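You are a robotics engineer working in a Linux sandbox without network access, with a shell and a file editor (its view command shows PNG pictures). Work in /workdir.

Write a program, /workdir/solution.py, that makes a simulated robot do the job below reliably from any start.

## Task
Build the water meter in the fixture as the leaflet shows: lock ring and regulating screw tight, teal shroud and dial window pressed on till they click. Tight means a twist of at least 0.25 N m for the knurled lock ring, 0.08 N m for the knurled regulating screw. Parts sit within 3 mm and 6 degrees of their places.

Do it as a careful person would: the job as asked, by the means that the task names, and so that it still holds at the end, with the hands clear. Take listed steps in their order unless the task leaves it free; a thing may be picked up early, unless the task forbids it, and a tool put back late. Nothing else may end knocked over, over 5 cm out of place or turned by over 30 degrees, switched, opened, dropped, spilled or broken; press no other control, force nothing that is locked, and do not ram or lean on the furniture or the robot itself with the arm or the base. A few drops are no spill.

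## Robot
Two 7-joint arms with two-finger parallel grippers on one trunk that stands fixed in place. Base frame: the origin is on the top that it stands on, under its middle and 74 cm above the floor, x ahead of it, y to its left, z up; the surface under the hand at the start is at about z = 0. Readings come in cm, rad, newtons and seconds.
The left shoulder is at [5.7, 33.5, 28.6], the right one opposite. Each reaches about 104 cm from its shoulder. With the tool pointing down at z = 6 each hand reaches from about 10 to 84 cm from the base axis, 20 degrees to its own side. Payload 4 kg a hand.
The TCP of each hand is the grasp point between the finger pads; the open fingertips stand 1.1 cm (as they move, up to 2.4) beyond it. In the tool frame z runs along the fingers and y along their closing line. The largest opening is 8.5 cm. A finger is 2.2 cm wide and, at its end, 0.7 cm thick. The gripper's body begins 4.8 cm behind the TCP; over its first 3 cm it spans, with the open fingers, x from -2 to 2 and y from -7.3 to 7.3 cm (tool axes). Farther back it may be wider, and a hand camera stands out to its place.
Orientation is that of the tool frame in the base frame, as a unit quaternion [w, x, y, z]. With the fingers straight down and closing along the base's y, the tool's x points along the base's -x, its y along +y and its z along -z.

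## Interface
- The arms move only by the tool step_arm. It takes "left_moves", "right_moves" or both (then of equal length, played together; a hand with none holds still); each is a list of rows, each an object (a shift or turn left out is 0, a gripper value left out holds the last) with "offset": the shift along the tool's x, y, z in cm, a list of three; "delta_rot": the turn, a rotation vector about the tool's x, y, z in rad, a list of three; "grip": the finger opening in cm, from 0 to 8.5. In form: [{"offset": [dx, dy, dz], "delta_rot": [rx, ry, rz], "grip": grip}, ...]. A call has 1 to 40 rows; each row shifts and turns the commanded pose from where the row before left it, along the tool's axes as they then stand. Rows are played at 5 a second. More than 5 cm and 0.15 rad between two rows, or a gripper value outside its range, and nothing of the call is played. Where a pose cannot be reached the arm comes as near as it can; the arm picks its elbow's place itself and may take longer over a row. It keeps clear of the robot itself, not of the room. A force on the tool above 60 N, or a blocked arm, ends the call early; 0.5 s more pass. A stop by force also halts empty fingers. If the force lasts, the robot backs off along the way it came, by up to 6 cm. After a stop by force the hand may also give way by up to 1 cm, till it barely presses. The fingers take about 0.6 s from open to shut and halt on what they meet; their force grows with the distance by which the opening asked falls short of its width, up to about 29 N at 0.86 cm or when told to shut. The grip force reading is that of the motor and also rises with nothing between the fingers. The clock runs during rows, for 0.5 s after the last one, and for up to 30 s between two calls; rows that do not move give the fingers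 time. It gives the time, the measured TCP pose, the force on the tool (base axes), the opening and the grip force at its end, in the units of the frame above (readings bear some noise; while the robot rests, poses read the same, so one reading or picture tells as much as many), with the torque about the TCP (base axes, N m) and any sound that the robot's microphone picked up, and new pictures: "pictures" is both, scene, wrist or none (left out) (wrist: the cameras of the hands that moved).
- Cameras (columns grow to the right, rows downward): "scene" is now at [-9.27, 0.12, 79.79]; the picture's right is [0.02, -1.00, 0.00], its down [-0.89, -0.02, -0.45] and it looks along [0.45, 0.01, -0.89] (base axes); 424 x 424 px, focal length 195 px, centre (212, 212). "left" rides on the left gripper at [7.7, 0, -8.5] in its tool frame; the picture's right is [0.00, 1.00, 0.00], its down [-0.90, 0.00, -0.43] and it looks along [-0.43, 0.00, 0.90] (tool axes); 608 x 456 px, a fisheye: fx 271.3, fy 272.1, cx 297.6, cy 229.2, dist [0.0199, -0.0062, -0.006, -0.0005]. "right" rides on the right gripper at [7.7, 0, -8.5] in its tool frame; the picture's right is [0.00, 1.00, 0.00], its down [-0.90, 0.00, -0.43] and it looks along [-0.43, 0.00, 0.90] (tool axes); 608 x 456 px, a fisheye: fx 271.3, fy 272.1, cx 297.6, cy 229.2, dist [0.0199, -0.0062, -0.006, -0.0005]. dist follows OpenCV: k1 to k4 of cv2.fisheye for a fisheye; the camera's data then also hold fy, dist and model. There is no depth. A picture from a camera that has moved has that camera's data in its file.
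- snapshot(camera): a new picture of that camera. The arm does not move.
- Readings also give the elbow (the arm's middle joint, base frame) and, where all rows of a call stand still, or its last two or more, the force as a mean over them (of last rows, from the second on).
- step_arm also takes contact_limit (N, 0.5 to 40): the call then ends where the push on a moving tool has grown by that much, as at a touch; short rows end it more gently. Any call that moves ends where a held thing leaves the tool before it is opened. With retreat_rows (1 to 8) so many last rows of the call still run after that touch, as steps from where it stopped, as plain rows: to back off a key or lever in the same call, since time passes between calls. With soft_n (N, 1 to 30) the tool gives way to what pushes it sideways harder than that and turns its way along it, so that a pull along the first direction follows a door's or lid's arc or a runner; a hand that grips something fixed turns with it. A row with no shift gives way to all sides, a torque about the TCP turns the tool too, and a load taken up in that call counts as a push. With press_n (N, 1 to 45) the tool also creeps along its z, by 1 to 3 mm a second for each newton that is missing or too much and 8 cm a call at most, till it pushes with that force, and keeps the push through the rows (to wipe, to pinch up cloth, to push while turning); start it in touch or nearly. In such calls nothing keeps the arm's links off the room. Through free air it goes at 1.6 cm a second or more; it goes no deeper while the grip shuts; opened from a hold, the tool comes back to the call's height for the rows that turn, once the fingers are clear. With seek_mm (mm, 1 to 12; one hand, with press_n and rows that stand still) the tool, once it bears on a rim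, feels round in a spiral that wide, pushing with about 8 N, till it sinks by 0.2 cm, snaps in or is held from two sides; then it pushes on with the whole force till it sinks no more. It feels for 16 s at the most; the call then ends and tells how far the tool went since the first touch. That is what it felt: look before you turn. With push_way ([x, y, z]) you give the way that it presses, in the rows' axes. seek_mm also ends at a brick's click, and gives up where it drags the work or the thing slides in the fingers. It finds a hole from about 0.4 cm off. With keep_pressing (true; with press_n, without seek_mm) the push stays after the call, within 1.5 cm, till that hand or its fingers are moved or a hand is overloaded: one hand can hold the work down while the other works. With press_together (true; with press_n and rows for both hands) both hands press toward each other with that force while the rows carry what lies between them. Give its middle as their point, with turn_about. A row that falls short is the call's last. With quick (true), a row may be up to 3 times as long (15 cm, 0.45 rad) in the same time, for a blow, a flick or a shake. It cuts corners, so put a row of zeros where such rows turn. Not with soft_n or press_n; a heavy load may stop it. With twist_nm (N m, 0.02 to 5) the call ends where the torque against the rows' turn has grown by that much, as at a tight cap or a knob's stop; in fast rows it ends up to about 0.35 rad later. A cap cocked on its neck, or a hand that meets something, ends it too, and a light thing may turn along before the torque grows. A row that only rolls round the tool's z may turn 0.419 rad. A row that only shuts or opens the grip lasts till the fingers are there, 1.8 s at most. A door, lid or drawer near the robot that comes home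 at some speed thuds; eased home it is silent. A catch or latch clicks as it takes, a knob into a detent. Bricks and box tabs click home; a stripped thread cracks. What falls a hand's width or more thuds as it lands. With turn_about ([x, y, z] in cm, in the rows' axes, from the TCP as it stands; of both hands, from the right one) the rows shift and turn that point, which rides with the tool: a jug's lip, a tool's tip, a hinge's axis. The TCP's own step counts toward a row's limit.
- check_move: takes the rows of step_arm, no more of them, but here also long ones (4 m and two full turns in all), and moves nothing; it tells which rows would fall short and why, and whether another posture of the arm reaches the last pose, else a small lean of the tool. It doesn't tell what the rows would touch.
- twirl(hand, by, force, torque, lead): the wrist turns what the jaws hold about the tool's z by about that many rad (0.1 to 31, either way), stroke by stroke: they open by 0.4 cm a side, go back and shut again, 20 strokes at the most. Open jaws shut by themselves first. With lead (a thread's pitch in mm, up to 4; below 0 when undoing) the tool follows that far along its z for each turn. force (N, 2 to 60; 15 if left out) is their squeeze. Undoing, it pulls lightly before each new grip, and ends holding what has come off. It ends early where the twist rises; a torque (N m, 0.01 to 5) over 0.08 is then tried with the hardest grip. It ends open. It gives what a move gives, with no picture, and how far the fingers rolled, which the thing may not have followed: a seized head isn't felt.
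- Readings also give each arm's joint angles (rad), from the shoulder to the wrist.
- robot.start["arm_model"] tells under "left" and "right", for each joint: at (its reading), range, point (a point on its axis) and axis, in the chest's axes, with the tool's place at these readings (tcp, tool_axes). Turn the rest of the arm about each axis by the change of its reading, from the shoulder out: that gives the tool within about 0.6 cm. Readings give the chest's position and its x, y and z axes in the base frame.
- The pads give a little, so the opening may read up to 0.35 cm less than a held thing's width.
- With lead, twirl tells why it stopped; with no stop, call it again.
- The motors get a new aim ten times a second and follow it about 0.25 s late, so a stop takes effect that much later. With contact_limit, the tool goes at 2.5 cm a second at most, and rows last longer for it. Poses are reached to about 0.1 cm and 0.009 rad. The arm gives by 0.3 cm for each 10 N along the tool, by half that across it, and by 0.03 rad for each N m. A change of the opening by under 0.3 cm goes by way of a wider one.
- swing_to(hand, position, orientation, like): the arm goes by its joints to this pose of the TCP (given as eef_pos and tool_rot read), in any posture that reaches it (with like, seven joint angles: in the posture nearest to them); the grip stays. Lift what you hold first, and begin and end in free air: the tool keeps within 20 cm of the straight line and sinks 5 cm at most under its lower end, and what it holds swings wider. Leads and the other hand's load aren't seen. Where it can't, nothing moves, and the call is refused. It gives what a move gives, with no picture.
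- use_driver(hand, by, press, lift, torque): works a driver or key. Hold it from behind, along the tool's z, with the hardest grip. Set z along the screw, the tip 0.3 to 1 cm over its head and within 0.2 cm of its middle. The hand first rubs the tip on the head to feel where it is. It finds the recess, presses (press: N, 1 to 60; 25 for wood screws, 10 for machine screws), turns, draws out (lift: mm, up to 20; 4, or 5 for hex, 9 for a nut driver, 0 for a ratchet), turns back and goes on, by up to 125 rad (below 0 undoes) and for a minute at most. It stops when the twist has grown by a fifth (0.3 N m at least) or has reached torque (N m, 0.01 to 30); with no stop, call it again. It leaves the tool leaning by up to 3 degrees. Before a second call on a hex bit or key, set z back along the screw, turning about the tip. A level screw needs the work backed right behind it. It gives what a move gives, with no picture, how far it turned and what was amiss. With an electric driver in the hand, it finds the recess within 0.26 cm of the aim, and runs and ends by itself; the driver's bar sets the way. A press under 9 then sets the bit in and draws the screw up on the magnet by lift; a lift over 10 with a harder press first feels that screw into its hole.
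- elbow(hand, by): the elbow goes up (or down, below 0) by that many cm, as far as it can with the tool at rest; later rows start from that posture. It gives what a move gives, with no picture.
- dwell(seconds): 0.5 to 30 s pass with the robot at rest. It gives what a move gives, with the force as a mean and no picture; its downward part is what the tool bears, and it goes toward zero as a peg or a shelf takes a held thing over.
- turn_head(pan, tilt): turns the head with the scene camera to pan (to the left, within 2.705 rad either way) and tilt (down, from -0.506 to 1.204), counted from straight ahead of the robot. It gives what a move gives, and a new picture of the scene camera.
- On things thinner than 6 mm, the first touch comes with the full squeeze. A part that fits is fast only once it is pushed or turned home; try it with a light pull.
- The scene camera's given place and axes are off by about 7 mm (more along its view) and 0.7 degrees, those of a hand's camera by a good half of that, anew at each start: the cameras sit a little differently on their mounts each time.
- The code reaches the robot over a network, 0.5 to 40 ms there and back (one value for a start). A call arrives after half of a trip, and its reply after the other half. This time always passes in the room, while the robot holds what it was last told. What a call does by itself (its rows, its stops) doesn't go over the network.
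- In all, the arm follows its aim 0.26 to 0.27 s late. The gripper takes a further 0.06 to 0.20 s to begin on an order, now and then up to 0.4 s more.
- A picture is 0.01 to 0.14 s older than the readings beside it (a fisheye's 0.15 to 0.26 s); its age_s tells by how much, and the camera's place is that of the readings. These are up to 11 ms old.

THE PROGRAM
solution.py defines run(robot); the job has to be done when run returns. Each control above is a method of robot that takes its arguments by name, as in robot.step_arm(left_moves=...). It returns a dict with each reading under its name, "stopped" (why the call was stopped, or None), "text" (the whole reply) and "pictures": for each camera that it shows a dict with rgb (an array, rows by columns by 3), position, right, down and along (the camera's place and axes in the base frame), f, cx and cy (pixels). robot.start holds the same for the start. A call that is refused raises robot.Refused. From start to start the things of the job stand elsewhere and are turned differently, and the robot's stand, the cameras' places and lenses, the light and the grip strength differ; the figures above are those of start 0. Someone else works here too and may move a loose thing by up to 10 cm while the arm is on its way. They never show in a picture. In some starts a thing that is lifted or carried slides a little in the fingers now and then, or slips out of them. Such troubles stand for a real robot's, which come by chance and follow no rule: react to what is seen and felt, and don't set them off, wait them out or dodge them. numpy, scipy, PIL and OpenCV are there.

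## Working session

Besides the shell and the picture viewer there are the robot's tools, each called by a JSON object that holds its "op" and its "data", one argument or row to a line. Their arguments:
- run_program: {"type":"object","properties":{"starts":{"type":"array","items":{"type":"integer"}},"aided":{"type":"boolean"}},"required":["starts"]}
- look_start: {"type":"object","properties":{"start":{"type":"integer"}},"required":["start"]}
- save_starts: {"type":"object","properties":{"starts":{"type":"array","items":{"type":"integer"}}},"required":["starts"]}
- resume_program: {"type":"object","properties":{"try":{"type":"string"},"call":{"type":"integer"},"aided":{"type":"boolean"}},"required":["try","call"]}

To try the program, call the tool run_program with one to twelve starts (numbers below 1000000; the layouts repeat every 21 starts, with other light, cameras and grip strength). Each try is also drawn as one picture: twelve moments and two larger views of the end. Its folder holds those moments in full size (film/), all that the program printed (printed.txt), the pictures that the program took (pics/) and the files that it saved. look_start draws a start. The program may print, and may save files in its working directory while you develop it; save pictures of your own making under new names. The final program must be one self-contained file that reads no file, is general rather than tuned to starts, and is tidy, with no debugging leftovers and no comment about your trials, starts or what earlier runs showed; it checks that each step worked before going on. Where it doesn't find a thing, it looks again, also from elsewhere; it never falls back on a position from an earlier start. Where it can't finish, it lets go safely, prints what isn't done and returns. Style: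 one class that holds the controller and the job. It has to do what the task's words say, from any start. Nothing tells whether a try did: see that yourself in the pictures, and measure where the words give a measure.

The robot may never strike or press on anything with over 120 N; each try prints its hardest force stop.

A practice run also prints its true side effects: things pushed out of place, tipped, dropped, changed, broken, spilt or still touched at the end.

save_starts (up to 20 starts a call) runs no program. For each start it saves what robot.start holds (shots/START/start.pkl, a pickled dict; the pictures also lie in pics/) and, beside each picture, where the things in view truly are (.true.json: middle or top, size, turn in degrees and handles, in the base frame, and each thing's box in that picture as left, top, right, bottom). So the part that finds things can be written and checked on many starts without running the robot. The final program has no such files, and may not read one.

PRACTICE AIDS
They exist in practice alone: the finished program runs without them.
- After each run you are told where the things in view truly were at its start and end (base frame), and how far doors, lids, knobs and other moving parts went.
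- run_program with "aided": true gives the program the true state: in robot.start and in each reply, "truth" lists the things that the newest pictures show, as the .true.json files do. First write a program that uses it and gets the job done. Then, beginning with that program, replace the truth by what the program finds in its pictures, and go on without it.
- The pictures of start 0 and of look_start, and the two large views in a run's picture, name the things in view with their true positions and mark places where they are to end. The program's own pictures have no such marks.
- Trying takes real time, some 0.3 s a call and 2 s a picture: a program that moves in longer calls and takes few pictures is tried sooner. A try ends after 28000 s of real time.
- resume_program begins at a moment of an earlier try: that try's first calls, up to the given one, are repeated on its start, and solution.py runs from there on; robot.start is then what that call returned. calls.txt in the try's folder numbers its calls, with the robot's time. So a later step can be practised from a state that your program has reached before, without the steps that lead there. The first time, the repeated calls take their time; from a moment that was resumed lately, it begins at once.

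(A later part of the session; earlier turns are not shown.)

```bash
cd /workdir; sed -n 420,830p dev/core.py
```

```text
        return spin(np.arctan2(way[1], way[0]) * UP)

    def dial_axes(self, views, place):
        """The counter's window lies across the upper half of the dial."""
        ground = self.ground(views, place, 2.2, 0.04, place[2] + PARTS["register"].height)
        light = ground.rgb[..., 1]
        marks = cv2.morphologyEx(light, cv2.MORPH_BLACKHAT, np.ones((19, 19)))
        return self.best_turn(ground, place, marks, lambda u, v: (abs(u) < 1.7) * (abs(v - 0.75) < 0.35))

    def locate(self, views, name, place):
        """The exact pose of a part that lies about here on the bench, and how well the pictures bear it out."""
        if name == "seal":
            return self.fit_seal(views, (place * (1, 1, 0) + RESTS[name] * UP, np.eye(3)), (1, 1, 0.5, 0.3, 0.3))
        stands = [self.stands["screw"][0][0] if "screw" in self.stands else place] if name == "screw" else []
        height = RESTS[name] if any(np.linalg.norm(stand[:2] - place[:2]) < 1.5 for stand in stands) else 0
        (place, axes), share = self.fit_round(views, name, scattered(np.r_[place[:2], height], np.eye(3), 0.3), SLIDING)
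        return (place, self.body_axes(views, place) if name == "body" else axes), share

    # ------------------------------------------------------------------ fitting shapes to pictures

    @staticmethod
    def hidden(rings, points, eye):
        """Which points of a round thing's own frame its rings hide from the eye."""
        way = eye - points
        way /= np.linalg.norm(way, axis=1, keepdims=True)
        path = points[:, None] + np.arange(0.12, 7, 0.1)[:, None] * way[:, None]
        radius, height = np.hypot(path[..., 0], path[..., 1]), path[..., 2]
        blocked = np.zeros(len(points), bool)
        for inner, outer, bottom, top in rings:
            blocked |= ((radius > inner) & (radius < outer) & (height > bottom) & (height < top)).any(1)
        return blocked

    def round_edges(self, rings, eye, around=()):
        """Points and tangents on the rims of a round thing, but for those that it or rings around it hide."""
        circles = {circle for inner, outer, bottom, top in rings
                   for circle in ((inner, top), (outer, top), (outer, bottom)) if circle[0]}
        points, tangents = [], []
        for radius, height in sorted(circles):
            angle = np.linspace(0, 2 * np.pi, int(20 + 20 * radius), endpoint=False)
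            points.append(np.c_[radius * np.cos(angle), radius * np.sin(angle), np.full(len(angle), height)])
            tangents.append(np.c_[-np.sin(angle), np.cos(angle), 0 * angle])
        points, tangents = np.vstack(points), np.vstack(tangents)
        free = ~self.hidden([*rings, *around], points, eye)
        return points[free], tangents[free]

    @staticmethod
    def fixture_edges(eye):
        """Points and tangents on the outlines of the fixture's plate and posts."""
        outlines = [(np.array(PLATE) * [(1, 1, 1), (-1, 1, 1), (-1, -1, 1), (1, -1, 1)], 0.5)]
        for signs in ((1, 1, 1), (-1, 1, 1), (-1, -1, 1), (1, -1, 1)):
            corners = np.array(POST) * signs
            hull = ConvexHull((corners[:, :2] - eye[:2]) / (eye[2] - corners[:, 2:]))
            outlines.append((corners[hull.vertices], 0.22))
        points, tangents = [], []
        for corners, pitch in outlines:
            for start, end in zip(corners, np.roll(corners, -1, 0)):
                length = np.linalg.norm(end - start)
                for along in np.arange(0.3, length - 0.25, pitch):
                    points.append(start + (end - start) * along / length)
                    tangents.append((end - start) / length)
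        return np.array(points), np.array(tangents)

    def match_edges(self, view, edges, pose, reach):
        """For the model's edge points in sight, finds the picture's edge within reach pixels.

        Returns the points (in the model's frame), the pixels found and the edges' normals."""
        place, axes = pose
        points, tangents = edges((self.eye(view)[0] - place) @ axes)
        seen = self.in_sight(view, points @ axes.T + place)
        points, tangents = points[seen], tangents[seen]
        if len(points) == 0:
            return Record(points=points, pixels=np.zeros((0, 2)), normals=np.zeros((0, 2)), contrast=0, tried=0)
        pixels = self.project(view, points @ axes.T + place)
        along = self.project(view, (points + 0.01 * tangents) @ axes.T + place) - pixels
        along /= np.linalg.norm(along, axis=1, keepdims=True)
        normals = along[:, ::-1] * (-1, 1)
        steps = np.arange(-reach - 2, reach + 2.01, 0.25)
        lines = pixels[:, None] + steps[:, None] * normals[:, None]
        profile = sum(self.sample(view.rgb, lines + k * along[:, None]) for k in (-1, 0, 1)) / 3
        slope = 4 * np.linalg.norm(gaussian_filter1d(profile, 2.2, axis=1, order=1), axis=2)
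        peak = (slope >= np.roll(slope, 1, 1)) & (slope > np.roll(slope, -1, 1)) & (np.abs(steps) <= reach)
        peak &= slope > 2.5 + 0.03 * profile.mean(2)
        best = (peak * slope * np.exp(-0.5 * (steps / (0.6 * reach)) ** 2)).argmax(1)
        index = np.flatnonzero(peak.any(1))
        best = best[index]
        # Blur mixes light linearly, so that is the scale on which an edge's middle is true.
        light = (profile[index] / 255) ** 2.2
        slope = np.linalg.norm(gaussian_filter1d(light, 2.2, axis=1, order=1), axis=2)
        best = (slope * (np.abs(steps - steps[best, None]) < 0.8)).argmax(1)
        each = np.arange(len(index))
        before, top, after = (slope[each, best + k] for k in (-1, 0, 1))
        offset = steps[best] + 0.125 * np.clip((before - after) / np.minimum(before - 2 * top + after, -1e-9), -1, 1)
        contrast = (light[each, best + 5] - light[each, best - 5]).mean(1)
        return Record(points=points[index], pixels=pixels[index] + offset[:, None] * normals[index],
                      normals=normals[index], contrast=contrast, tried=len(points))

    def misfit(self, view, match, pose, mount=None):
        pixels = self.project(view, match.points @ pose[1].T + pose[0], mount)
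        return ((pixels - match.pixels) * match.normals).sum(1)

    def fit(self, views, edges, pose, freedom, reaches=(4, 2.5, 1.5)):
        """Shifts and turns a model till its edges lie on those of the pictures.

        freedom is how far each of the three shifts and turns is expected to be off (0: fixed).
        Returns the pose and the share of the model's edge points that the pictures bear out."""
        freedom = np.array(freedom, float)
        free = np.flatnonzero(freedom)

        def moved(change):
            full = np.zeros(6)
            full[free] = change
            return pose[0] + full[:3], spin(full[3:]) @ pose[1]

        def misfits(change):
            return np.concatenate([self.misfit(v, m, moved(change)) for v, m in zip(views, matches)])

        change = np.zeros(len(free))
        for reach in reaches:
            matches = [self.match_edges(view, edges, moved(change), reach) for view in views]
            for _ in range(4):
                errors = misfits(change)
                slopes = np.array([misfits(change + 1e-4 * unit) - errors for unit in np.eye(len(free))]) / 1e-4
                weighted = slopes / (1 + (errors / (0.3 * reach)) ** 2)
                change = change - np.linalg.solve(weighted @ slopes.T + np.diag(freedom[free] ** -2.0),
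                                                  weighted @ errors + change * freedom[free] ** -2.0)
        tried = max(sum(match.tried for match in matches), 20)
        return moved(change), float((np.abs(misfits(change)) < 0.8).sum() / tried)

    def fit_round(self, views, name, poses, freedom, around=()):
        """The best fit of a part from several first guesses, since one rim is easily taken for the next."""
        if name == "seal":
            return self.fit_seal(views, poses[0], freedom[:5])
        fits = [self.fit(views, lambda eye: self.round_edges(PARTS[name].rings, eye, around), pose, freedom) for pose in poses]
        return max(fits, key=lambda each: each[1])

    def fit_boss(self, views, place):
        pose, share = self.fit(views, lambda eye: self.round_edges(BOSS, eye), (place, np.eye(3)), SLIDING, (5, 3, 2, 1.5))
        return pose[0], share

    def fit_seal(self, views, pose, freedom):
        """The seal is too thin for edges: this lays a circle through the lines of sight to its red."""
        middle, eyes, ways = pose[0] + PARTS["seal"].face * pose[1][:, 2], [], []
        for view in views:
            ground, eye = self.ground([view], middle, 3.6, 0.06, middle[2]), self.eye(view)[0]
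            red = ground.points[cv2.erode(self.coloured(ground, "red") * ground.seen, np.eye(3, dtype=np.uint8)) > 0.4]
            eyes, ways = eyes + [np.tile(eye, (len(red), 1))], ways + [red - eye]
        eyes, ways, freedom = np.vstack(eyes), np.vstack(ways), np.array(freedom, float)

        def hits(change):
            """Where the lines of sight meet the seal's plane, in its own frame."""
            place, axes = middle + change[:3], spin([*change[3:], 0]) @ pose[1]
            lengths = ((place - eyes) @ axes[:, 2]) / (ways @ axes[:, 2])
            return (eyes + ways * lengths[:, None] - place) @ axes

        def misfits(x):
            return np.r_[np.linalg.norm(hits(x * freedom), axis=1) - SEAL_RADIUS, 0.3 * x]

        x = np.zeros(5)
        for spread in (0.4, 0.15, 0.08):
            x = least_squares(misfits, x, loss="cauchy", f_scale=spread, max_nfev=25).x
        near = hits(x * freedom)[np.abs(misfits(x)[:-5]) < 0.15]
        counts = np.histogram(np.arctan2(near[:, 1], near[:, 0]), 36, (-np.pi, np.pi))[0]
        axes = spin([*(x * freedom)[3:], 0]) @ pose[1]
        return (middle + (x * freedom)[:3] - PARTS["seal"].face * axes[:, 2], axes), float(np.mean(counts > 2))

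    def calibrate(self, hand, views, fixture):
        """Finds how the hand's camera sits on its mount, and where this arm has the fixture."""
        def misfits(x):
            pose, glare = (x[6:9], spin(x[9] * UP)), x[10]
            edges = [self.misfit(view, match, pose, x[:6]) - glare * match.contrast
                     for view, match in zip(views, matches)]
            return np.concatenate(edges + [x[:6] * (1, 1, 1, 50, 50, 50), [5 * x[8], 0.2 * glare]])

        x = np.r_[self.mount[hand], fixture[0], rotvec(fixture[1])[2], 0]
        for reach in (15, 10, 6, 4, 2.5, 2):
            matches = [self.match_edges(view, self.fixture_edges, fixture, reach) for view in views]
            x = least_squares(misfits, x, loss="cauchy", f_scale=0.25 * reach, x_scale="jac", max_nfev=15).x
            self.mount[hand], fixture = x[:6], (x[6:9], spin(x[9] * UP))
        self.log("calibrated", hand, x[:3], np.degrees(x[3:6]), x[6:], np.median(np.abs(misfits(x))))
        return fixture, (np.abs(misfits(x)) < 0.8).sum() / sum(match.tried for match in matches)

    # ------------------------------------------------------------------ planning

    def shoulder(self, hand):
        return np.array(self.robot.start["chest position"]) + self.robot.start["arm_model"][hand]["point"][1]

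    def bearing(self, hand, pose):
        """The direction from the shoulder to the wrist."""
        wrist = pose[0] - HAND_LENGTH * pose[1][:, 2] - self.shoulder(hand)
        return np.arctan2(wrist[1], wrist[0])

    def posture(self, hand, pose):
        """Rough joint angles for a pose, with the elbow straight up; None where it is out of reach."""
        place, axes = pose
        wrist = place - HAND_LENGTH * axes[:, 2] - self.shoulder(hand)
        span, bearing = np.linalg.norm(wrist), np.arctan2(wrist[1], wrist[0])
        if not 25.5 < span < UPPER_ARM + FOREARM - 1.2:
            return None
        lift = np.arcsin(wrist[2] / span) + np.arccos((UPPER_ARM ** 2 + span ** 2 - FOREARM ** 2) / (2 * UPPER_ARM * span))
        bend = np.arccos((span ** 2 - UPPER_ARM ** 2 - FOREARM ** 2) / (2 * UPPER_ARM * FOREARM))
        outward = axes[:2, 2] @ wrist[:2] / np.linalg.norm(wrist[:2])
        return np.array([INWARD[hand] * bearing, np.pi / 2 - lift, 0, bend, 0,
                         np.pi / 2 + lift - bend - np.arcsin(outward),
                         wrap(np.pi + INWARD[hand] * (yaw_of(axes) - bearing))])

    def strain(self, hand, pose):
        """How awkward a pose is for the arm: 0 for easy ones, infinite for those to keep out of.

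        With the upper arm upright the arm flips over into a posture that soon ends at a joint's limit.
        Rolling the wrist swings the elbow out, and it has to stay off the wall behind the bench."""
        joints = self.posture(hand, pose)
        if joints is None or joints[1] < 0.1 or abs(joints[5]) > 1.9 or abs(joints[6]) > 2.9:
            return np.inf
        swung = INWARD[hand] * (joints[0] - 0.1 - 0.2 * joints[6])
        elbow = self.shoulder(hand) + spin(swung * UP)[:, 0] * UPPER_ARM * np.sin(joints[1])
        if self.fixture is not None and (elbow - self.fixture[0]) @ self.fixture[1][:, 1] > ELBOW_ROOM:
            return np.inf
        return 8 * max(0.3 - joints[1], 0) + 2 * max(abs(joints[6]) - 2.0, 0) + 2 * max(0.6 - joints[3], 0)

    def clearance(self, pose, opening, ignore=None):
        """The least gap between the hand at a pose and the things around it."""
        gap, tip = opening / 2, tip_reach(opening)
        balls = [(x, side * y, z, radius) for side in (-1, 1) for x, y, z, radius in (
            (-0.75, gap + 0.35, tip - 0.35, 0.4), (0.75, gap + 0.35, tip - 0.35, 0.4),
            (-0.45, gap + 0.75, tip - 1.3, 0.7), (0.45, gap + 0.75, tip - 1.3, 0.7),
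            (0, gap + 1.0, tip - 3.0, 1.2), (0, gap + 1.3, tip - 5.0, 1.8), (0, 5.2, -6.5, 2.2))]
        balls += [(0, 0, -z, 4.8) for z in range(10, 34, 4)] + [(*CAMERA_IN_TOOL, 3.2)]
        balls = np.array(balls)
        points = balls[:, :3] @ pose[1].T + pose[0]

        def to_box(frame, middle, half):
            return np.linalg.norm(np.maximum(np.abs((points - frame[0]) @ frame[1] - middle) - half, 0), axis=1)

        def to_post(place, radius, height):
            beside = np.linalg.norm(points[:, :2] - place[:2], axis=1) - radius
            return np.hypot(np.maximum(beside, 0), np.maximum(points[:, 2] - height, 0))

        gaps = [to_post(self.shoulder(hand), 6.5, 33) for hand in HANDS] + [to_post(np.array([-2, 0]), 6.5, 80)]
        if self.fixture is not None and ignore != "meter":
            gaps += [to_box(self.fixture, 0, PLATE), to_box(self.fixture, 0, (8.5, 2.4, 4.4)),
                     to_post(self.fixture[0], 3.05, self.tower)]
        for name, (place, axes) in self.loose.items():
            if name != ignore:
                gaps.append(to_post(place, PARTS[name].radius, place[2] + PARTS[name].height))
            if name == "body":
                gaps.append(to_box((place, axes), 0, (8.5, 1.25, 3.0)))
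        gaps += [to_box(frame, 0, half) for name, (frame, half) in self.stands.items() if name != ignore]
        if self.leaflet is not None:
            u, v, z = ((points - self.leaflet[0]) @ self.leaflet[1]).T
            front = z * np.sin(LEAFLET_LEAN) - v * np.cos(LEAFLET_LEAN)
            gaps.append(np.max([front, np.abs(u) - LEAFLET[0] / 2, z - 27, v - 20], axis=0) - 1.0)
        return float((np.min(gaps, axis=0) - balls[:, 3]).min())

    def in_reach(self, hand, goals):
        rows, (place, axes) = [], self.aim[hand]
        for goal_place, goal_axes in goals:
            rows.append({"offset": (axes.T @ (goal_place - place)).tolist(),
                         "delta_rot": rotvec(axes.T @ goal_axes).tolist()})
            place, axes = goal_place, goal_axes
        text = self.robot.check_move(**{hand + "_moves": rows})["text"]
        if "short" in text:
            self.log("check", text)
        return "short" not in text

    def route(self, hand, goal, below=2.5):
        """Waypoints to a pose that keep what hangs below the TCP over all things.

        The hand turns the way that its last joint allows, and rounds its shoulder and the leaflet."""
        start, joints = self.aim[hand], self.now[hand + "_joint angles"]
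        yaw, bearings = wrap(yaw_of(goal[1]) - yaw_of(start[1])), [self.bearing(hand, pose) for pose in (start, goal)]
        roll = wrap(np.pi + INWARD[hand] * (yaw_of(goal[1]) - bearings[1]))
        needed = INWARD[hand] * (roll - joints[6]) + bearings[1] - bearings[0]
        yaw += 2 * np.pi * np.round((needed - yaw) / (2 * np.pi))
        rest = rotvec(spin(-yaw * UP) @ goal[1] @ start[1].T)
        count = int(max(np.linalg.norm(goal[0] - start[0]) / 6, abs(yaw) / 0.5, 1)) + 1
        places, points = np.linspace(start[0], goal[0], count + 1), []
        room = np.min([np.hypot(*(places - self.shoulder(each))[:, :2].T) for each in HANDS], axis=0)
        turned = np.r_[0, np.cumsum(np.clip(np.minimum(room[1:], room[:-1]) - 18, 0.5, 8))]
        for place, share in zip(places, turned / turned[-1]):
            axes = spin(share * yaw * UP) @ spin(share * rest) @ start[1]
            near = self.fixture is not None and np.linalg.norm((place - self.fixture[0])[:2]) < 14
            place[2] = max(place[2], below + 1.5 + (max(self.tower, 4.6) if near else 3.6))
            if 0 < share < 1:
                away = (place - HAND_LENGTH * axes[:, 2] - self.shoulder(hand)) * (1, 1, 0)
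                for _ in range(12):
                    joints = self.posture(hand, (place, axes))
                    if np.linalg.norm(away) > 45 or joints is not None and joints[1] > 0.22:
                        break
                    place = place + away / np.linalg.norm(away)
                while self.clearance((place, axes), 8.5) < 0.7 and place[2] < 36:
                    place = place + UP
            points.append((place, axes))
        return points + [goal]

    def go(self, hand, *goals, stride=4.0):
        """A move through free air; it has to arrive."""
        stopped = self.move(hand, *goals, stride=stride)
        if stopped or np.linalg.norm(self.pose(hand)[0] - goals[-1][0]) > 0.6:
            raise Trouble(f"the {hand} hand did not get where it should ({stopped or 'out of reach'})")

    def travel(self, hand, goal, below=2.5, stride=4.0):
        self.go(hand, *self.route(hand, goal, below), stride=stride)

    def trim(self, hand, goal, within=0.05, tries=3):
        """Corrects the last fraction of a millimetre."""
        for _ in range(tries):
            miss = goal[0] - self.pose(hand)[0]
            if np.hypot(miss[0], miss[1]) < within and abs(miss[2]) < 2 * within:
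                break
            place, axes = self.aim[hand]
            self.play(hand, [{"offset": (axes.T @ miss * 0.8).tolist()}])
            self.aim[hand] = place + 0.8 * miss, axes
        self.log("trim", _, self.pose(hand)[0] - goal[0])

    def park_pose(self, hand):
        """High up; out to its own side where there is known to be room for that."""
        inboard, outboard = [(self.shoulder(hand) * (1, 1, 0) + spin(INWARD[hand] * bearing * UP) @ (49, 0, 36),
                              pointing_down(INWARD[hand] * (bearing + 0.2 - np.pi))) for bearing in (0.27, -0.5)]
        return outboard if self.fixture is not None and self.strain(hand, outboard) < np.inf else inboard

    def swing(self, hand, pose):
        """Takes the arm to a high pose by its joints, which also mends an awkward posture."""
        x, y, z, w = Rotation.from_matrix(pose[1]).as_quat()
        self.call("swing_to", hand=hand, position=pose[0].tolist(), orientation=[w, x, y, z],
                  like=self.posture(hand, pose).tolist())
        self.aim[hand] = self.pose(hand)
        self.log("swing", hand, self.aim[hand][0] - pose[0], self.now[hand + "_joint angles"], self.now[hand + "_elbow"])

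    def park(self, hand):
        goal = self.park_pose(hand)
        if self.now[hand + "_joint angles"][1] > 0.05 and np.linalg.norm(self.pose(hand)[0] - goal[0]) > 2:
            self.move(hand, *self.route(hand, goal))
        if self.now[hand + "_joint angles"][1] < 0.15:
            self.swing(hand, goal)
        self.raise_elbow(hand)

    def raise_elbow(self, hand):
        """Over many moves the elbow drifts to one side; this brings it back on top."""
        joints = self.now[hand + "_joint angles"]
        if abs(joints[2] + 0.2 * joints[6]) > 0.65:
            self.call("elbow", hand=hand, by=10)
            self.aim[hand] = self.pose(hand)
            self.log("elbow", hand, joints, self.now[hand + "_joint angles"])

    def take_over(self, hand):
        self.park(HANDS[1 - HANDS.index(hand)])
        self.active = hand

    def effort(self, hand, pose):
        """The strain of a pose, with something added for leaning, reaching across and changing hands."""
        strain = self.strain(hand, pose)
        if strain == np.inf:
            return strain
        outward = (pose[0] - self.shoulder(hand)) * (1, 1, 0)
        sideways = np.cross(outward / np.linalg.norm(outward), pose[1][:, 2])[2]
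        crossing = max(pose[0][1] * INWARD[hand], 0)
        return (strain + 5 * np.arccos(min(-pose[1][2, 2], 1)) + 3 * abs(sideways) + crossing / 25
                + 0.3 * (hand != self.active) + 0.2 * abs(self.posture(hand, pose)[6] - 0.5))

    def viewpoints(self, target, distance, slant=0.12, hands=HANDS):
        """Poses from which a camera looks down on a place past its fingers, as (cost, hand, pose), the best first."""
        found = []
        for hand in hands:
            for yaw in np.radians(np.arange(0, 360, 20)):
                for lean in np.radians((0, -12, 12, -24, 24, 36)):
                    axes = pointing_down(yaw, lean)
                    pose = target - distance * pointing_down(yaw, lean + slant)[:, 2] - axes @ CAMERA_IN_TOOL, axes
                    cost = self.effort(hand, pose)
                    if cost < np.inf and self.clearance(pose, 8.5) > 1.5:
                        found.append((cost, hand, pose))
        return sorted(found, key=lambda each: each[0])

    def upright_grasps(self, name):
        """The tool's poses for taking a part that stands upright, each with what it costs."""
        part, (place, axes) = PARTS[name], self.loose[name]
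        for turn in np.radians(np.arange(0, 360, 15)):
            for lean in np.radians((0, -8, 8, -15, 15, -21, 21, -26, 26, 30)):
                tool = pointing_down(yaw_of(axes) + turn, lean)
                tips = place + (part.tip + 0.6 * abs(np.sin(lean))) * UP
                yield 2 * (lean != 0) + 6 * abs(np.sin(turn)) * (name == "body"), (tips - tip_reach(part.width) * tool[:, 2], tool)

    def seal_grasps(self):
        """The tool leans as the seal does, and its fingertips go as far past it as the mat and the rail allow."""
        seal, (place, axes) = PARTS["seal"], self.loose["seal"]
        soles = np.array([(x, side * (seal.radius + y), 0) for x in np.linspace(-1.2, 1.2, 7)
                          for y in (-0.1, 0.5, 1.2) for side in (-1, 1)])
        for yaw in np.radians(np.arange(0, 360, 10)):
            for shift in (0, -0.4, 0.4, -0.7, 0.7):
                tool = axes @ pointing_down(yaw)
                points = place + (soles + (shift, 0, 0)) @ tool.T
                floor = np.zeros(len(points))
                for (middle, stand), half in self.stands.values():
                    floor[(abs((points - middle) @ stand)[:, :2] < np.add(half[:2], 0.1)).all(1)] = half[2]
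                depth = min((points[:, 2] - floor).min() - 0.03, -seal.tip)
                yield abs(shift) - 12 * depth, (place + tool @ (shift, 0, depth - tip_reach(seal.width)), tool)

    def grasps(self, name):
        """The ways to take a part, as (cost, hand, pose), the best first."""
        found = []
        for extra, (place, axes) in self.seal_grasps() if name == "seal" else self.upright_grasps(name):
            poses = [(place, axes), (place + HOVER * UP, axes)]
            if name == "body" and axes[2, 2] < -0.999:
                poses.append((self.fixture[0] + 6 * UP, self.fixture[1] @ self.loose[name][1].T @ axes))
            costs = {hand: max(self.effort(hand, pose) for pose in poses) for hand in HANDS}
            gap = self.clearance((place, axes), PARTS[name].width + 1.2, name) if min(costs.values()) < np.inf else 0
            found += [(cost + extra + 10 * max(0.6 - gap, 0), hand, (place, axes))
                      for hand, cost in costs.items() if gap > 0.05 and cost < np.inf]
        return sorted(found, key=lambda each: each[0])

    def reach(self, choices, rise=0.0):
        """Goes to the best of (cost, hand, pose) that an arm can get to, or stops short above it."""
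```

```bash
cd /workdir; sed -n 830,1243p dev/core.py
```

```text
        """Goes to the best of (cost, hand, pose) that an arm can get to, or stops short above it."""
        for _ in range(8):
            if not choices:
                break
            _, hand, pose = choices[0]
            self.take_over(hand)
            way = self.route(hand, (pose[0] + rise * UP, pose[1]))
            if self.in_reach(hand, way + [pose]):
                self.go(hand, *way)
                return pose
            choices = [each for each in choices if each[1] != hand or np.linalg.norm(rotvec(each[2][1] @ pose[1].T)) > 0.7]
        raise Trouble("no arm gets there")

    def carried(self, place, yaw):
        """The tool's pose that has the held part upright at a place."""
        axes = spin(yaw * UP) @ self.hold.axes.T
        return place - axes @ self.hold.place, axes

    def held(self):
        """The pose of the part in the hand."""
        place, axes = self.pose(self.active)
        return place + axes @ self.hold.place, axes @ self.hold.axes

    # ------------------------------------------------------------------ getting to know the bench

    def find_bench(self):
        """Takes the hands out of the head camera's way and finds the fixture and the leaflet with it."""
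        for hand in HANDS:
            place, axes = self.aim[hand]
            self.move(hand, (np.r_[place[:2], max(place[2], 36)], axes))
        for hand in HANDS:
            self.park(hand)
        for pan, tilt in ((0, 1.1), (0.5, 1.0), (-0.5, 1.0)):
            self.call("turn_head", pan=pan, tilt=tilt)
            scene = self.look("scene")
            score, fixture = self.find_fixture(self.ground([scene], (45, 0), 60, 0.5, PLATE[2]), np.radians(np.arange(0, 180, 4)))
            sides = []
            for axes in (fixture[1], fixture[1] @ spin(np.pi * UP)):
                behind = self.ground([scene], fixture[0] + 35 * axes[:, 1], 45, 0.5, 0.2)
                sides.append((*self.find_leaflet(behind, yaw_of(axes) + np.radians(np.arange(-24, 25, 2))), axes))
            leaflet_score, leaflet, axes = max(sides, key=lambda side: side[0])
            self.log("bench", score, fixture[0], yaw_of(axes), [side[0] for side in sides], leaflet[0], yaw_of(leaflet[1]))
            if score > 0.27 and leaflet_score > 0.27:
                self.fixture, self.leaflet = (fixture[0], axes), leaflet
                return
        raise Trouble("the fixture or the leaflet was not found")

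    def measure_fixture(self, hand):
        """Looks at the fixture from five sides, which tells its place and how the hand's camera sits."""
        self.take_over(hand)
        self.grip(hand, 8.5)
        place, views = self.fixture[0], []
        inward = self.bearing(hand, (place, pointing_down(0))) + np.pi
        for roll, lean, height in ((-0.4, 0, 15), (0, -0.35, 8), (0, 0, 8), (1.05, 0.26, 9), (2.1, 0, 8)):
            poses = [(place + height * UP, pointing_down(inward + INWARD[hand] * roll, share * lean))
                     for share in (1, 0.5, 0)]
            self.travel(hand, min(poses, key=lambda pose: self.strain(hand, pose) > 0.5), below=1)
            views.append(self.look(hand))
        _, rough = self.find_fixture(self.ground(views, place, 18, 0.25, PLATE[2]),
                                     yaw_of(self.fixture[1]) + np.radians(np.arange(-6, 7)))
        fixture, share = self.calibrate(hand, views, rough)
        self.log("fixture", hand, rough[0], fixture[0], share)
        if share < 0.5:
            raise Trouble("the fixture does not look as it should")
        self.fixture = fixture[0] * (1, 1, 0), fixture[1]

    def survey(self, spread=1.0):
        """Looks the whole bench over from above, and notes where the leaflet, the parts and the bare mat are."""
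        targets = [self.fixture[0] + self.fixture[1] @ (spread * u, spread * v, 0)
                   for u, v in ((0, -8), (-26, -8), (-26, 11), (0, 11), (26, 11), (26, -8))]
        stops, views = [stop for stop in (self.viewpoints(target, 34) for target in targets) if stop], []
        for stop in sorted(stops, key=lambda stop: stop[0][1] != self.active):
            self.reach(stop)
            views.append(self.look(self.active))
        score, leaflet = self.find_leaflet(self.ground(views, self.leaflet[0], 30, 0.25, 0.2),
                                           yaw_of(self.leaflet[1]) + np.radians(np.arange(-3, 4)))
        self.log("leaflet", score, leaflet[0] - self.leaflet[0])
        if score > 0.3 and np.linalg.norm(leaflet[0] - self.leaflet[0]) < 4:
            self.leaflet = leaflet
        self.bench = self.ground(views, self.fixture[0], 40, 0.25, 0)
        self.take_stock(views)

    def look_from_two_sides(self, target, hands=HANDS):
        choices = self.viewpoints(target, 14.5, 0.45, hands)
        first = self.reach(choices)
        views = [self.look(self.active)]
        eye = first[0] + first[1] @ CAMERA_IN_TOOL
        apart = [(cost + max(9 - np.linalg.norm(pose[0] + pose[1] @ CAMERA_IN_TOOL - eye), 0), hand, pose)
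                 for cost, hand, pose in choices if hand == self.active]
        self.reach(sorted(apart, key=lambda each: each[0]))
        return views + [self.look(self.active)]

    def spot(self, views, name, near, half):
        """Looks for a part around a place and notes its pose; one that still seems to be there is taken at that."""
        places, score = self.part_map(views, name, near, half, 0.125)
        still = name in self.loose and np.linalg.norm((places - near)[:, :2], axis=1) < 1.0
        for allowed in (still, True):
            best, place, rival = self.best_place(name, places, score * allowed)
            if best > 0.2:
                pose, share = self.locate(views, name, place)
                self.log("spot", name, best, rival, pose[0], share)
                if share > 0.3:
                    self.loose[name] = pose
                    return True
        self.log("not spotted", name, best)
        self.loose.pop(name, None)
        return False

    def seek(self, name, near):
        """Looks for a missing part from above the place where it was last, then all over the bench."""
        self.reach(self.viewpoints(near * (1, 1, 0), 32))
        if not self.spot([self.look(self.active)], name, near, 22):
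            for spread in (1.0, 1.35, 0.7):
                self.survey(spread)
                if name in self.loose:
                    return
            raise Trouble(f"the {name} was not found")

    # ------------------------------------------------------------------ taking and setting down

    def approach(self, name):
        """Hovers over a part, following it if it has been moved; returns the pose for the grasp."""
        for _ in range(5):
            place, axes = self.loose[name]
            if name == "seal":
                views = self.look_from_two_sides(place + 1.5 * UP)
            else:
                grasp = self.reach(self.grasps(name), HOVER)
                views = [self.look(self.active)]
            if not self.spot(views, name, place, 13):
                self.seek(name, place)
                continue
            found, turn = self.loose[name][0], self.loose[name][1] @ axes.T
            if np.linalg.norm(found - place) > 0.8 or np.linalg.norm(rotvec(turn)) > 0.2:
                continue
            if name == "seal":
                self.find_rail(views, found)
                return self.reach(self.grasps(name), HOVER)
            if name == "register":
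                self.loose[name] = found, self.dial_axes(views, found)
            return found + turn @ (grasp[0] - place), turn @ grasp[1]
        raise Trouble(f"the {name} did not stay in one place")

    def pick(self, name):
        """Takes a part, measures how it sits between the fingers and lifts it."""
        part, (place, axes) = PARTS[name], self.approach(name)
        hand, pose = self.active, self.loose[name]
        self.grip(hand, part.width + (0.8 if name == "seal" else 1.2))
        stopped = self.move(hand, (place + 0.5 * UP, axes), stride=0.5, contact_limit=5)
        if not stopped:
            self.trim(hand, (place + 0.5 * UP, axes))
            stopped = self.move(hand, (place, axes), stride=0.1, contact_limit=3)
        if not stopped:
            self.trim(hand, (place, axes))
        if self.pose(hand)[0][2] - place[2] > 0.25:
            raise Trouble(f"the fingers met something on their way down to the {name}")
        self.grip(hand, part.width - 0.5 if name == "seal" else 0)
        self.log("gripped", name, self.width(hand), self.now[hand + "_grasp_force"], self.pose(hand)[0] - place)
        if not -0.42 < self.width(hand) - part.width < 0.25:
            raise Trouble(f"the fingers did not get the {name}")
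        (found, _), share = self.fit_round([self.look(hand)], name, scattered(*pose, 0.15), SLIDING)
        tool = self.pose(hand)
        self.hold = Record(name=name, place=tool[1].T @ (found - tool[0]), axes=axes.T @ pose[1], share=share)
        self.log("held", name, self.hold.place, share, found - pose[0])
        del self.loose[name]
        self.go(hand, (place + 2 * UP, axes), stride=0.5)

    def check_hold(self):
        """Looks whether the part has slid down between the fingers, and allows for it."""
        view, hold = self.look(self.active), self.hold
        before = self.held()
        guesses = [(before[0] - slide * UP, before[1]) for slide in (0, 0.25, 0.5, 0.75, 1.0)]
        (place, _), share = self.fit_round([view], hold.name, guesses, (0, 0, 0.4, 0, 0, 0))
        slide = before[0][2] - place[2]
        self.log("hold", hold.name, slide, share, hold.share, self.width(self.active))
        if share < 0.5 * hold.share:
            raise Trouble(f"the {hold.name} has shifted between the fingers")
        if slide > 0.12:
            hold.place = hold.place - slide * view.tool[1][2]

    def carry(self, place, yaw):
        goal = self.carried(place, yaw)
        self.travel(self.active, goal, below=self.pose(self.active)[0][2] - self.held()[0][2] + 0.3, stride=3)

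    def release(self):
        """Eases off, opens just enough and rises straight up."""
        hand, (place, axes), self.hold = self.active, self.aim[self.active], None
        self.move(hand, (place + 0.06 * UP, axes))
        self.grip(hand, self.width(hand) + 0.5)
        self.move(hand, (place + 3.5 * UP, axes), stride=0.7)
        self.grip(hand, 8.5)

    def put_down(self):
        """Stands the held part on a bare piece of the mat, where it can be taken from straight above."""
        name, hand, bench = self.hold.name, self.active, self.bench
        size = (8.5 if name == "body" else PARTS[name].radius) + 1.5
        disc = cv2.getStructuringElement(cv2.MORPH_ELLIPSE, (2 * int(size / bench.pitch) + 1,) * 2)
        bare = cv2.erode(((bench.mat > 0.3) * bench.seen).astype(np.uint8), disc, borderValue=0)
        start, found = self.held(), []
        for place in bench.points[::12, ::12][bare[::12, ::12] > 0]:
            u, v, _ = (place - self.fixture[0]) @ self.fixture[1]
            gap = min([np.linalg.norm(place - other[0]) - PARTS[each].radius for each, other in self.loose.items()] + [99])
            if abs(u) > 30 or abs(v) > 18 or gap < size + 1:
                continue
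            upright = min(self.effort(each, (place + 4 * UP, pointing_down(yaw))) for each in HANDS for yaw in (0, 2, 4))
            for turn in np.radians((0, -30, 30, -60, 60, -100, 100)):
                yaw = yaw_of(start[1]) + turn
                cost = self.effort(hand, self.carried(place, yaw)) + 2 * upright + abs(turn) / 4
                found.append((cost + np.linalg.norm(place - start[0]) / 15, place, yaw))
        for cost, place, yaw in sorted(found, key=lambda each: each[0]):
            if cost < np.inf and self.clearance(self.carried(place, yaw), PARTS[name].width + 1.2) > 1.0:
                self.carry(place + 4 * UP, yaw)
                self.move(hand, self.carried(place + 1.2 * UP, yaw), stride=0.5, contact_limit=3)
                self.move(hand, self.carried(place - 0.3 * UP, yaw), stride=0.1, contact_limit=3)
                self.log("put down", name, place, self.held()[0])
                if self.held()[0][2] < 0.9:
                    self.loose[name] = place, spin(yaw * UP)
                    return self.release()
        raise Trouble(f"there is no room to put the {name} down")

    # ------------------------------------------------------------------ building

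    def placing_yaw(self, place):
        """How the held part is to be turned in the meter: the body and the dial as the fixture is,
        the screw with the fingers clear of the meter, the others as suits the arm."""
        name, along, found = self.hold.name, yaw_of(self.fixture[1]), []
        turns = {"body": [0], "screw": np.array([0, np.pi]) - yaw_of(self.hold.axes.T)}.get(name, np.radians(np.arange(-180, 180, 10)))
        for turn in turns:
            sweep = {"lock": 1.2, "screw": SCREW_STROKE / 2}.get(name, 0)
            cost = max(self.effort(self.active, self.carried(place + rise * UP, along + turn + side * sweep))
                       for rise, side in ((0, -1), (0, 1), (4, 0)))
            found.append((cost + 4 * abs(turn) * (name == "register"), along + turn))
        if min(found)[0] == np.inf:
            raise Trouble(f"the arm cannot bring the {name} to the meter this way")
        return min(found)[1]

    def insert(self, middle):
        """Lowers the held part into the meter, a little to one side or another if it catches."""
        name, hand = self.hold.name, self.active
        part = PARTS[name]
        yaw = self.placing_yaw(middle + part.stop * UP)
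        self.carry(middle + (max(part.entry, 4.6) + 1.5) * UP, yaw)
        for nudge in NUDGES:
            self.check_hold()
            above = self.carried(middle + (*nudge, max(part.entry, part.stop) + 0.35), yaw)
            if not self.move(hand, above, stride=0.3, contact_limit=4):
                self.trim(hand, above)
                self.move(hand, self.carried(middle + (*nudge, part.stop - 0.45), yaw), stride=0.1,
                          contact_limit=8 if name in ("body", "shroud") else 3)
            place = self.held()[0]
            self.log("lowered", name, place - middle - part.stop * UP, self.now[hand + "_force"], self.width(hand))
            if place[2] < part.stop + np.clip(0.6 * (part.entry - part.stop), 0.2, 0.35):
                return
            self.go(hand, self.carried(middle + (max(part.entry, part.stop) + 1.0) * UP, yaw), stride=0.3)
        raise Trouble(f"the {name} does not go in")

    def tighten(self, name):
        """Screws the held part in till its twist has risen well above what the leaflet asks."""
        hand, (place, axes), self.hold = self.active, self.aim[self.active], None
        self.move(hand, (place + 0.04 * UP, axes))
        for stroke in range(5 if name == "lock" else 45):
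            if name == "lock":
                stopped = self.call("twirl", hand=hand, by=12, force=20, torque=0.35, lead=1.5)
            else:
                if stroke == 0:
                    self.grip(hand, PARTS[name].width + 0.8)
                back = np.r_[place[:2], self.aim[hand][0][2]], spin(SCREW_STROKE / 2 * UP) @ axes
                self.go(hand, back)
                self.trim(hand, back)
                stopped = self.call("twirl", hand=hand, by=SCREW_STROKE, force=25, torque=0.13, lead=1.0)
            self.aim[hand] = self.pose(hand)
            self.log("twirl", name, stroke, self.aim[hand][0] - place, stopped or "going")
            if stopped:
                break
        self.move(hand, (self.aim[hand][0] + 4 * UP, self.aim[hand][1]), stride=1)
        self.grip(hand, 8.5)
        if "torque asked" not in (stopped or ""):
            raise Trouble(f"the {name} did not get tight ({stopped or 'it keeps turning'})")

    def press(self, name, force, across=None):
        """Pushes on a part's rim with both fingertips, set across a direction; returns how proud it then stands."""
        part, hand = PARTS[name], self.active
        inner, outer, top = *part.rings[-1][:2], part.height
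        opening = np.clip(inner + outer - 0.7, 0, 3.5 if part.seat < 3.5 else 8.5)
        yaws = np.radians(np.arange(0, 360, 30)) if across is None else across + np.array([-0.5, 0.5]) * np.pi
        poses = [(self.meter + (part.seat + top + tip_reach(opening)) * UP, pointing_down(yaw)) for yaw in yaws]
        place, axes = min(poses, key=lambda pose: self.effort(hand, pose))
        above = place + (self.tower + 2 - part.seat - top) * UP, axes
        self.grip(hand, opening)
        self.travel(hand, above)
        self.trim(hand, above)
        self.move(hand, (place + max(-0.6, 3.7 - part.seat - top) * UP, axes), stride=0.08, contact_limit=force)
        proud = self.pose(hand)[0][2] - place[2]
        self.go(hand, above, stride=0.4)
        self.grip(hand, 8.5)
        self.log("pressed", name, proud, self.heard)
        return proud

    def click_on(self, name):
        """The last thing heard has to be the catch taking, not its coming loose again."""
        for force in (10, 15, 22):
            if self.press(name, force) < 0.2 and self.heard[-1:] in (["snap"], ["click"]):
                return
        raise Trouble(f"the {name} did not click on")

    def inspect(self, name):
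        """How a part sits in the meter: its shift from its place and its axes. Keeps track of the meter's middle."""
        part = PARTS[name]
        if name == "screw":
            views, seat, around = self.look_at_boss(), self.boss + part.seat * UP, []
        else:
            views = self.look_from_two_sides(self.meter + self.tower * UP, [self.active])
            host = [each for each in ("body", "lock", "shroud") if each in self.built + [name]][-1]
            (middle, _), share = self.fit_round(views, host, scattered(self.meter + PARTS[host].seat * UP, np.eye(3), 0.15), SLIDING)
            self.log("host", host, middle - self.fixture[0], share)
            if share > 0.3:
                self.meter = middle * (1, 1, 0)
            seat = self.meter + part.seat * UP
            around = [(inner, outer, low + PARTS[each].seat - part.seat, high + PARTS[each].seat - part.seat)
                      for each in self.built for inner, outer, low, high in PARTS[each].rings]
        guesses = [(seat + rise * UP, np.eye(3)) for rise in (0.4, 0.9, 1.6)]
        guesses += [(seat + tilt * part.radius * UP, spin(tilt * np.cross(UP, way)))
                    for tilt in (0.15, 0.4) for way, _ in scattered(np.zeros(3), None, 1)[1:]]
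        seated = self.fit_round(views, name, scattered(seat, np.eye(3), 0.1), (0.1, 0.1, 0.1, 0.01, 0.01, 0), around)
        caught = self.fit_round(views, name, guesses, (0.3, 0.3, 0.4, 0.15, 0.15, 0), around)
        place, axes = seated[0] if seated[1] > 0.8 * caught[1] and name != "seal" else caught[0]
        self.log("inspect", name, seated[0][0] - seat, np.degrees(tilt_of(seated[0][1])), seated[1], "or", caught[0][0] - seat, np.degrees(tilt_of(caught[0][1])), caught[1])
        return place - seat, axes

    def settle(self, name):
        """Makes sure that a part sits in its place; one that has caught on an edge gets a light push."""
        for turn in (0, 0.5, -0.5, None):
            shift, axes = self.inspect(name)
            if np.linalg.norm(shift) < 0.3 and tilt_of(axes) < 0.1:
                return
            if turn is not None and name not in THREADED:
                self.press(name, 9, np.arctan2(axes[1, 2], axes[0, 2]) + turn)
        raise Trouble(f"the {name} does not sit right")

    def look_at_boss(self):
        """Two pictures from beyond the boss, where the meter doesn't hide it."""
        target, views = self.boss + 5.4 * UP, []
        for side in (-1, 1):
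            wanted = yaw_of(self.fixture[1]) + 0.7 * side
            choices = [(cost + 4 * abs(wrap(yaw_of(pose[1]) - wanted)), hand, pose)
                       for cost, hand, pose in self.viewpoints(target, 19, 0.38)]
            self.reach(sorted(choices, key=lambda each: each[0]))
            views.append(self.look(self.active))
        return views

    def find_boss(self):
        for _ in range(2):
            self.boss = self.meter + self.fixture[1] @ BOSS_PLACE
            place, share = self.fit_boss(self.look_at_boss(), self.boss + PARTS["body"].seat * UP)
            self.log("boss", place - self.boss, share)
            if share > 0.4 and np.linalg.norm((place - self.boss)[:2]) < 0.6:
                self.boss = place * (1, 1, 0)
                return
        raise Trouble("the boss for the screw was not found")

    def let_go(self):
        """After a mishap: a part still held goes back on the mat, and the hand rises clear."""
        hand = self.active
        if self.hold and abs(self.width(hand) - PARTS[self.hold.name].width) < 0.42:
            try:
                self.put_down()
            except Trouble as trouble:
                print(trouble)
        self.hold = None
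        self.grip(hand, self.width(hand) + 0.8)
        self.move(hand, (self.aim[hand][0] + HOVER * UP, self.aim[hand][1]), stride=1)
        self.grip(hand, 8.5)

    def bring(self, name):
        """Takes a part into the meter, beginning anew if it slips or won't go in."""
        last = self.fixture[0]
        for _ in range(8):
            if name not in self.loose:
                self.seek(name, last)
            try:
                self.pick(name)
                if self.hold.axes[2, 2] < -0.999:
                    return self.insert(self.boss if name == "screw" else self.meter)
                self.put_down()
            except Trouble as trouble:
                print(trouble)
                last = self.pose(self.active)[0]
                self.let_go()
        raise Trouble(f"the {name} could not be put in")

    def install(self, name):
        """One step of the leaflet."""
        self.heard = []
        if name == "screw":
            self.find_boss()
        self.bring(name)
        self.tower = max(self.tower, PARTS[name].seat + PARTS[name].height)
        if name in THREADED:
            self.tighten(name)
        else:
            self.release()
        if name in SNAPPED:
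            self.click_on(name)
        self.settle(name)

    def build(self):
        self.find_bench()
        for hand in ("right", "left"):
            self.measure_fixture(hand)
        self.meter = self.fixture[0]
        self.survey()
        for name in PARTS:
            self.install(name)
            self.built.append(name)
```

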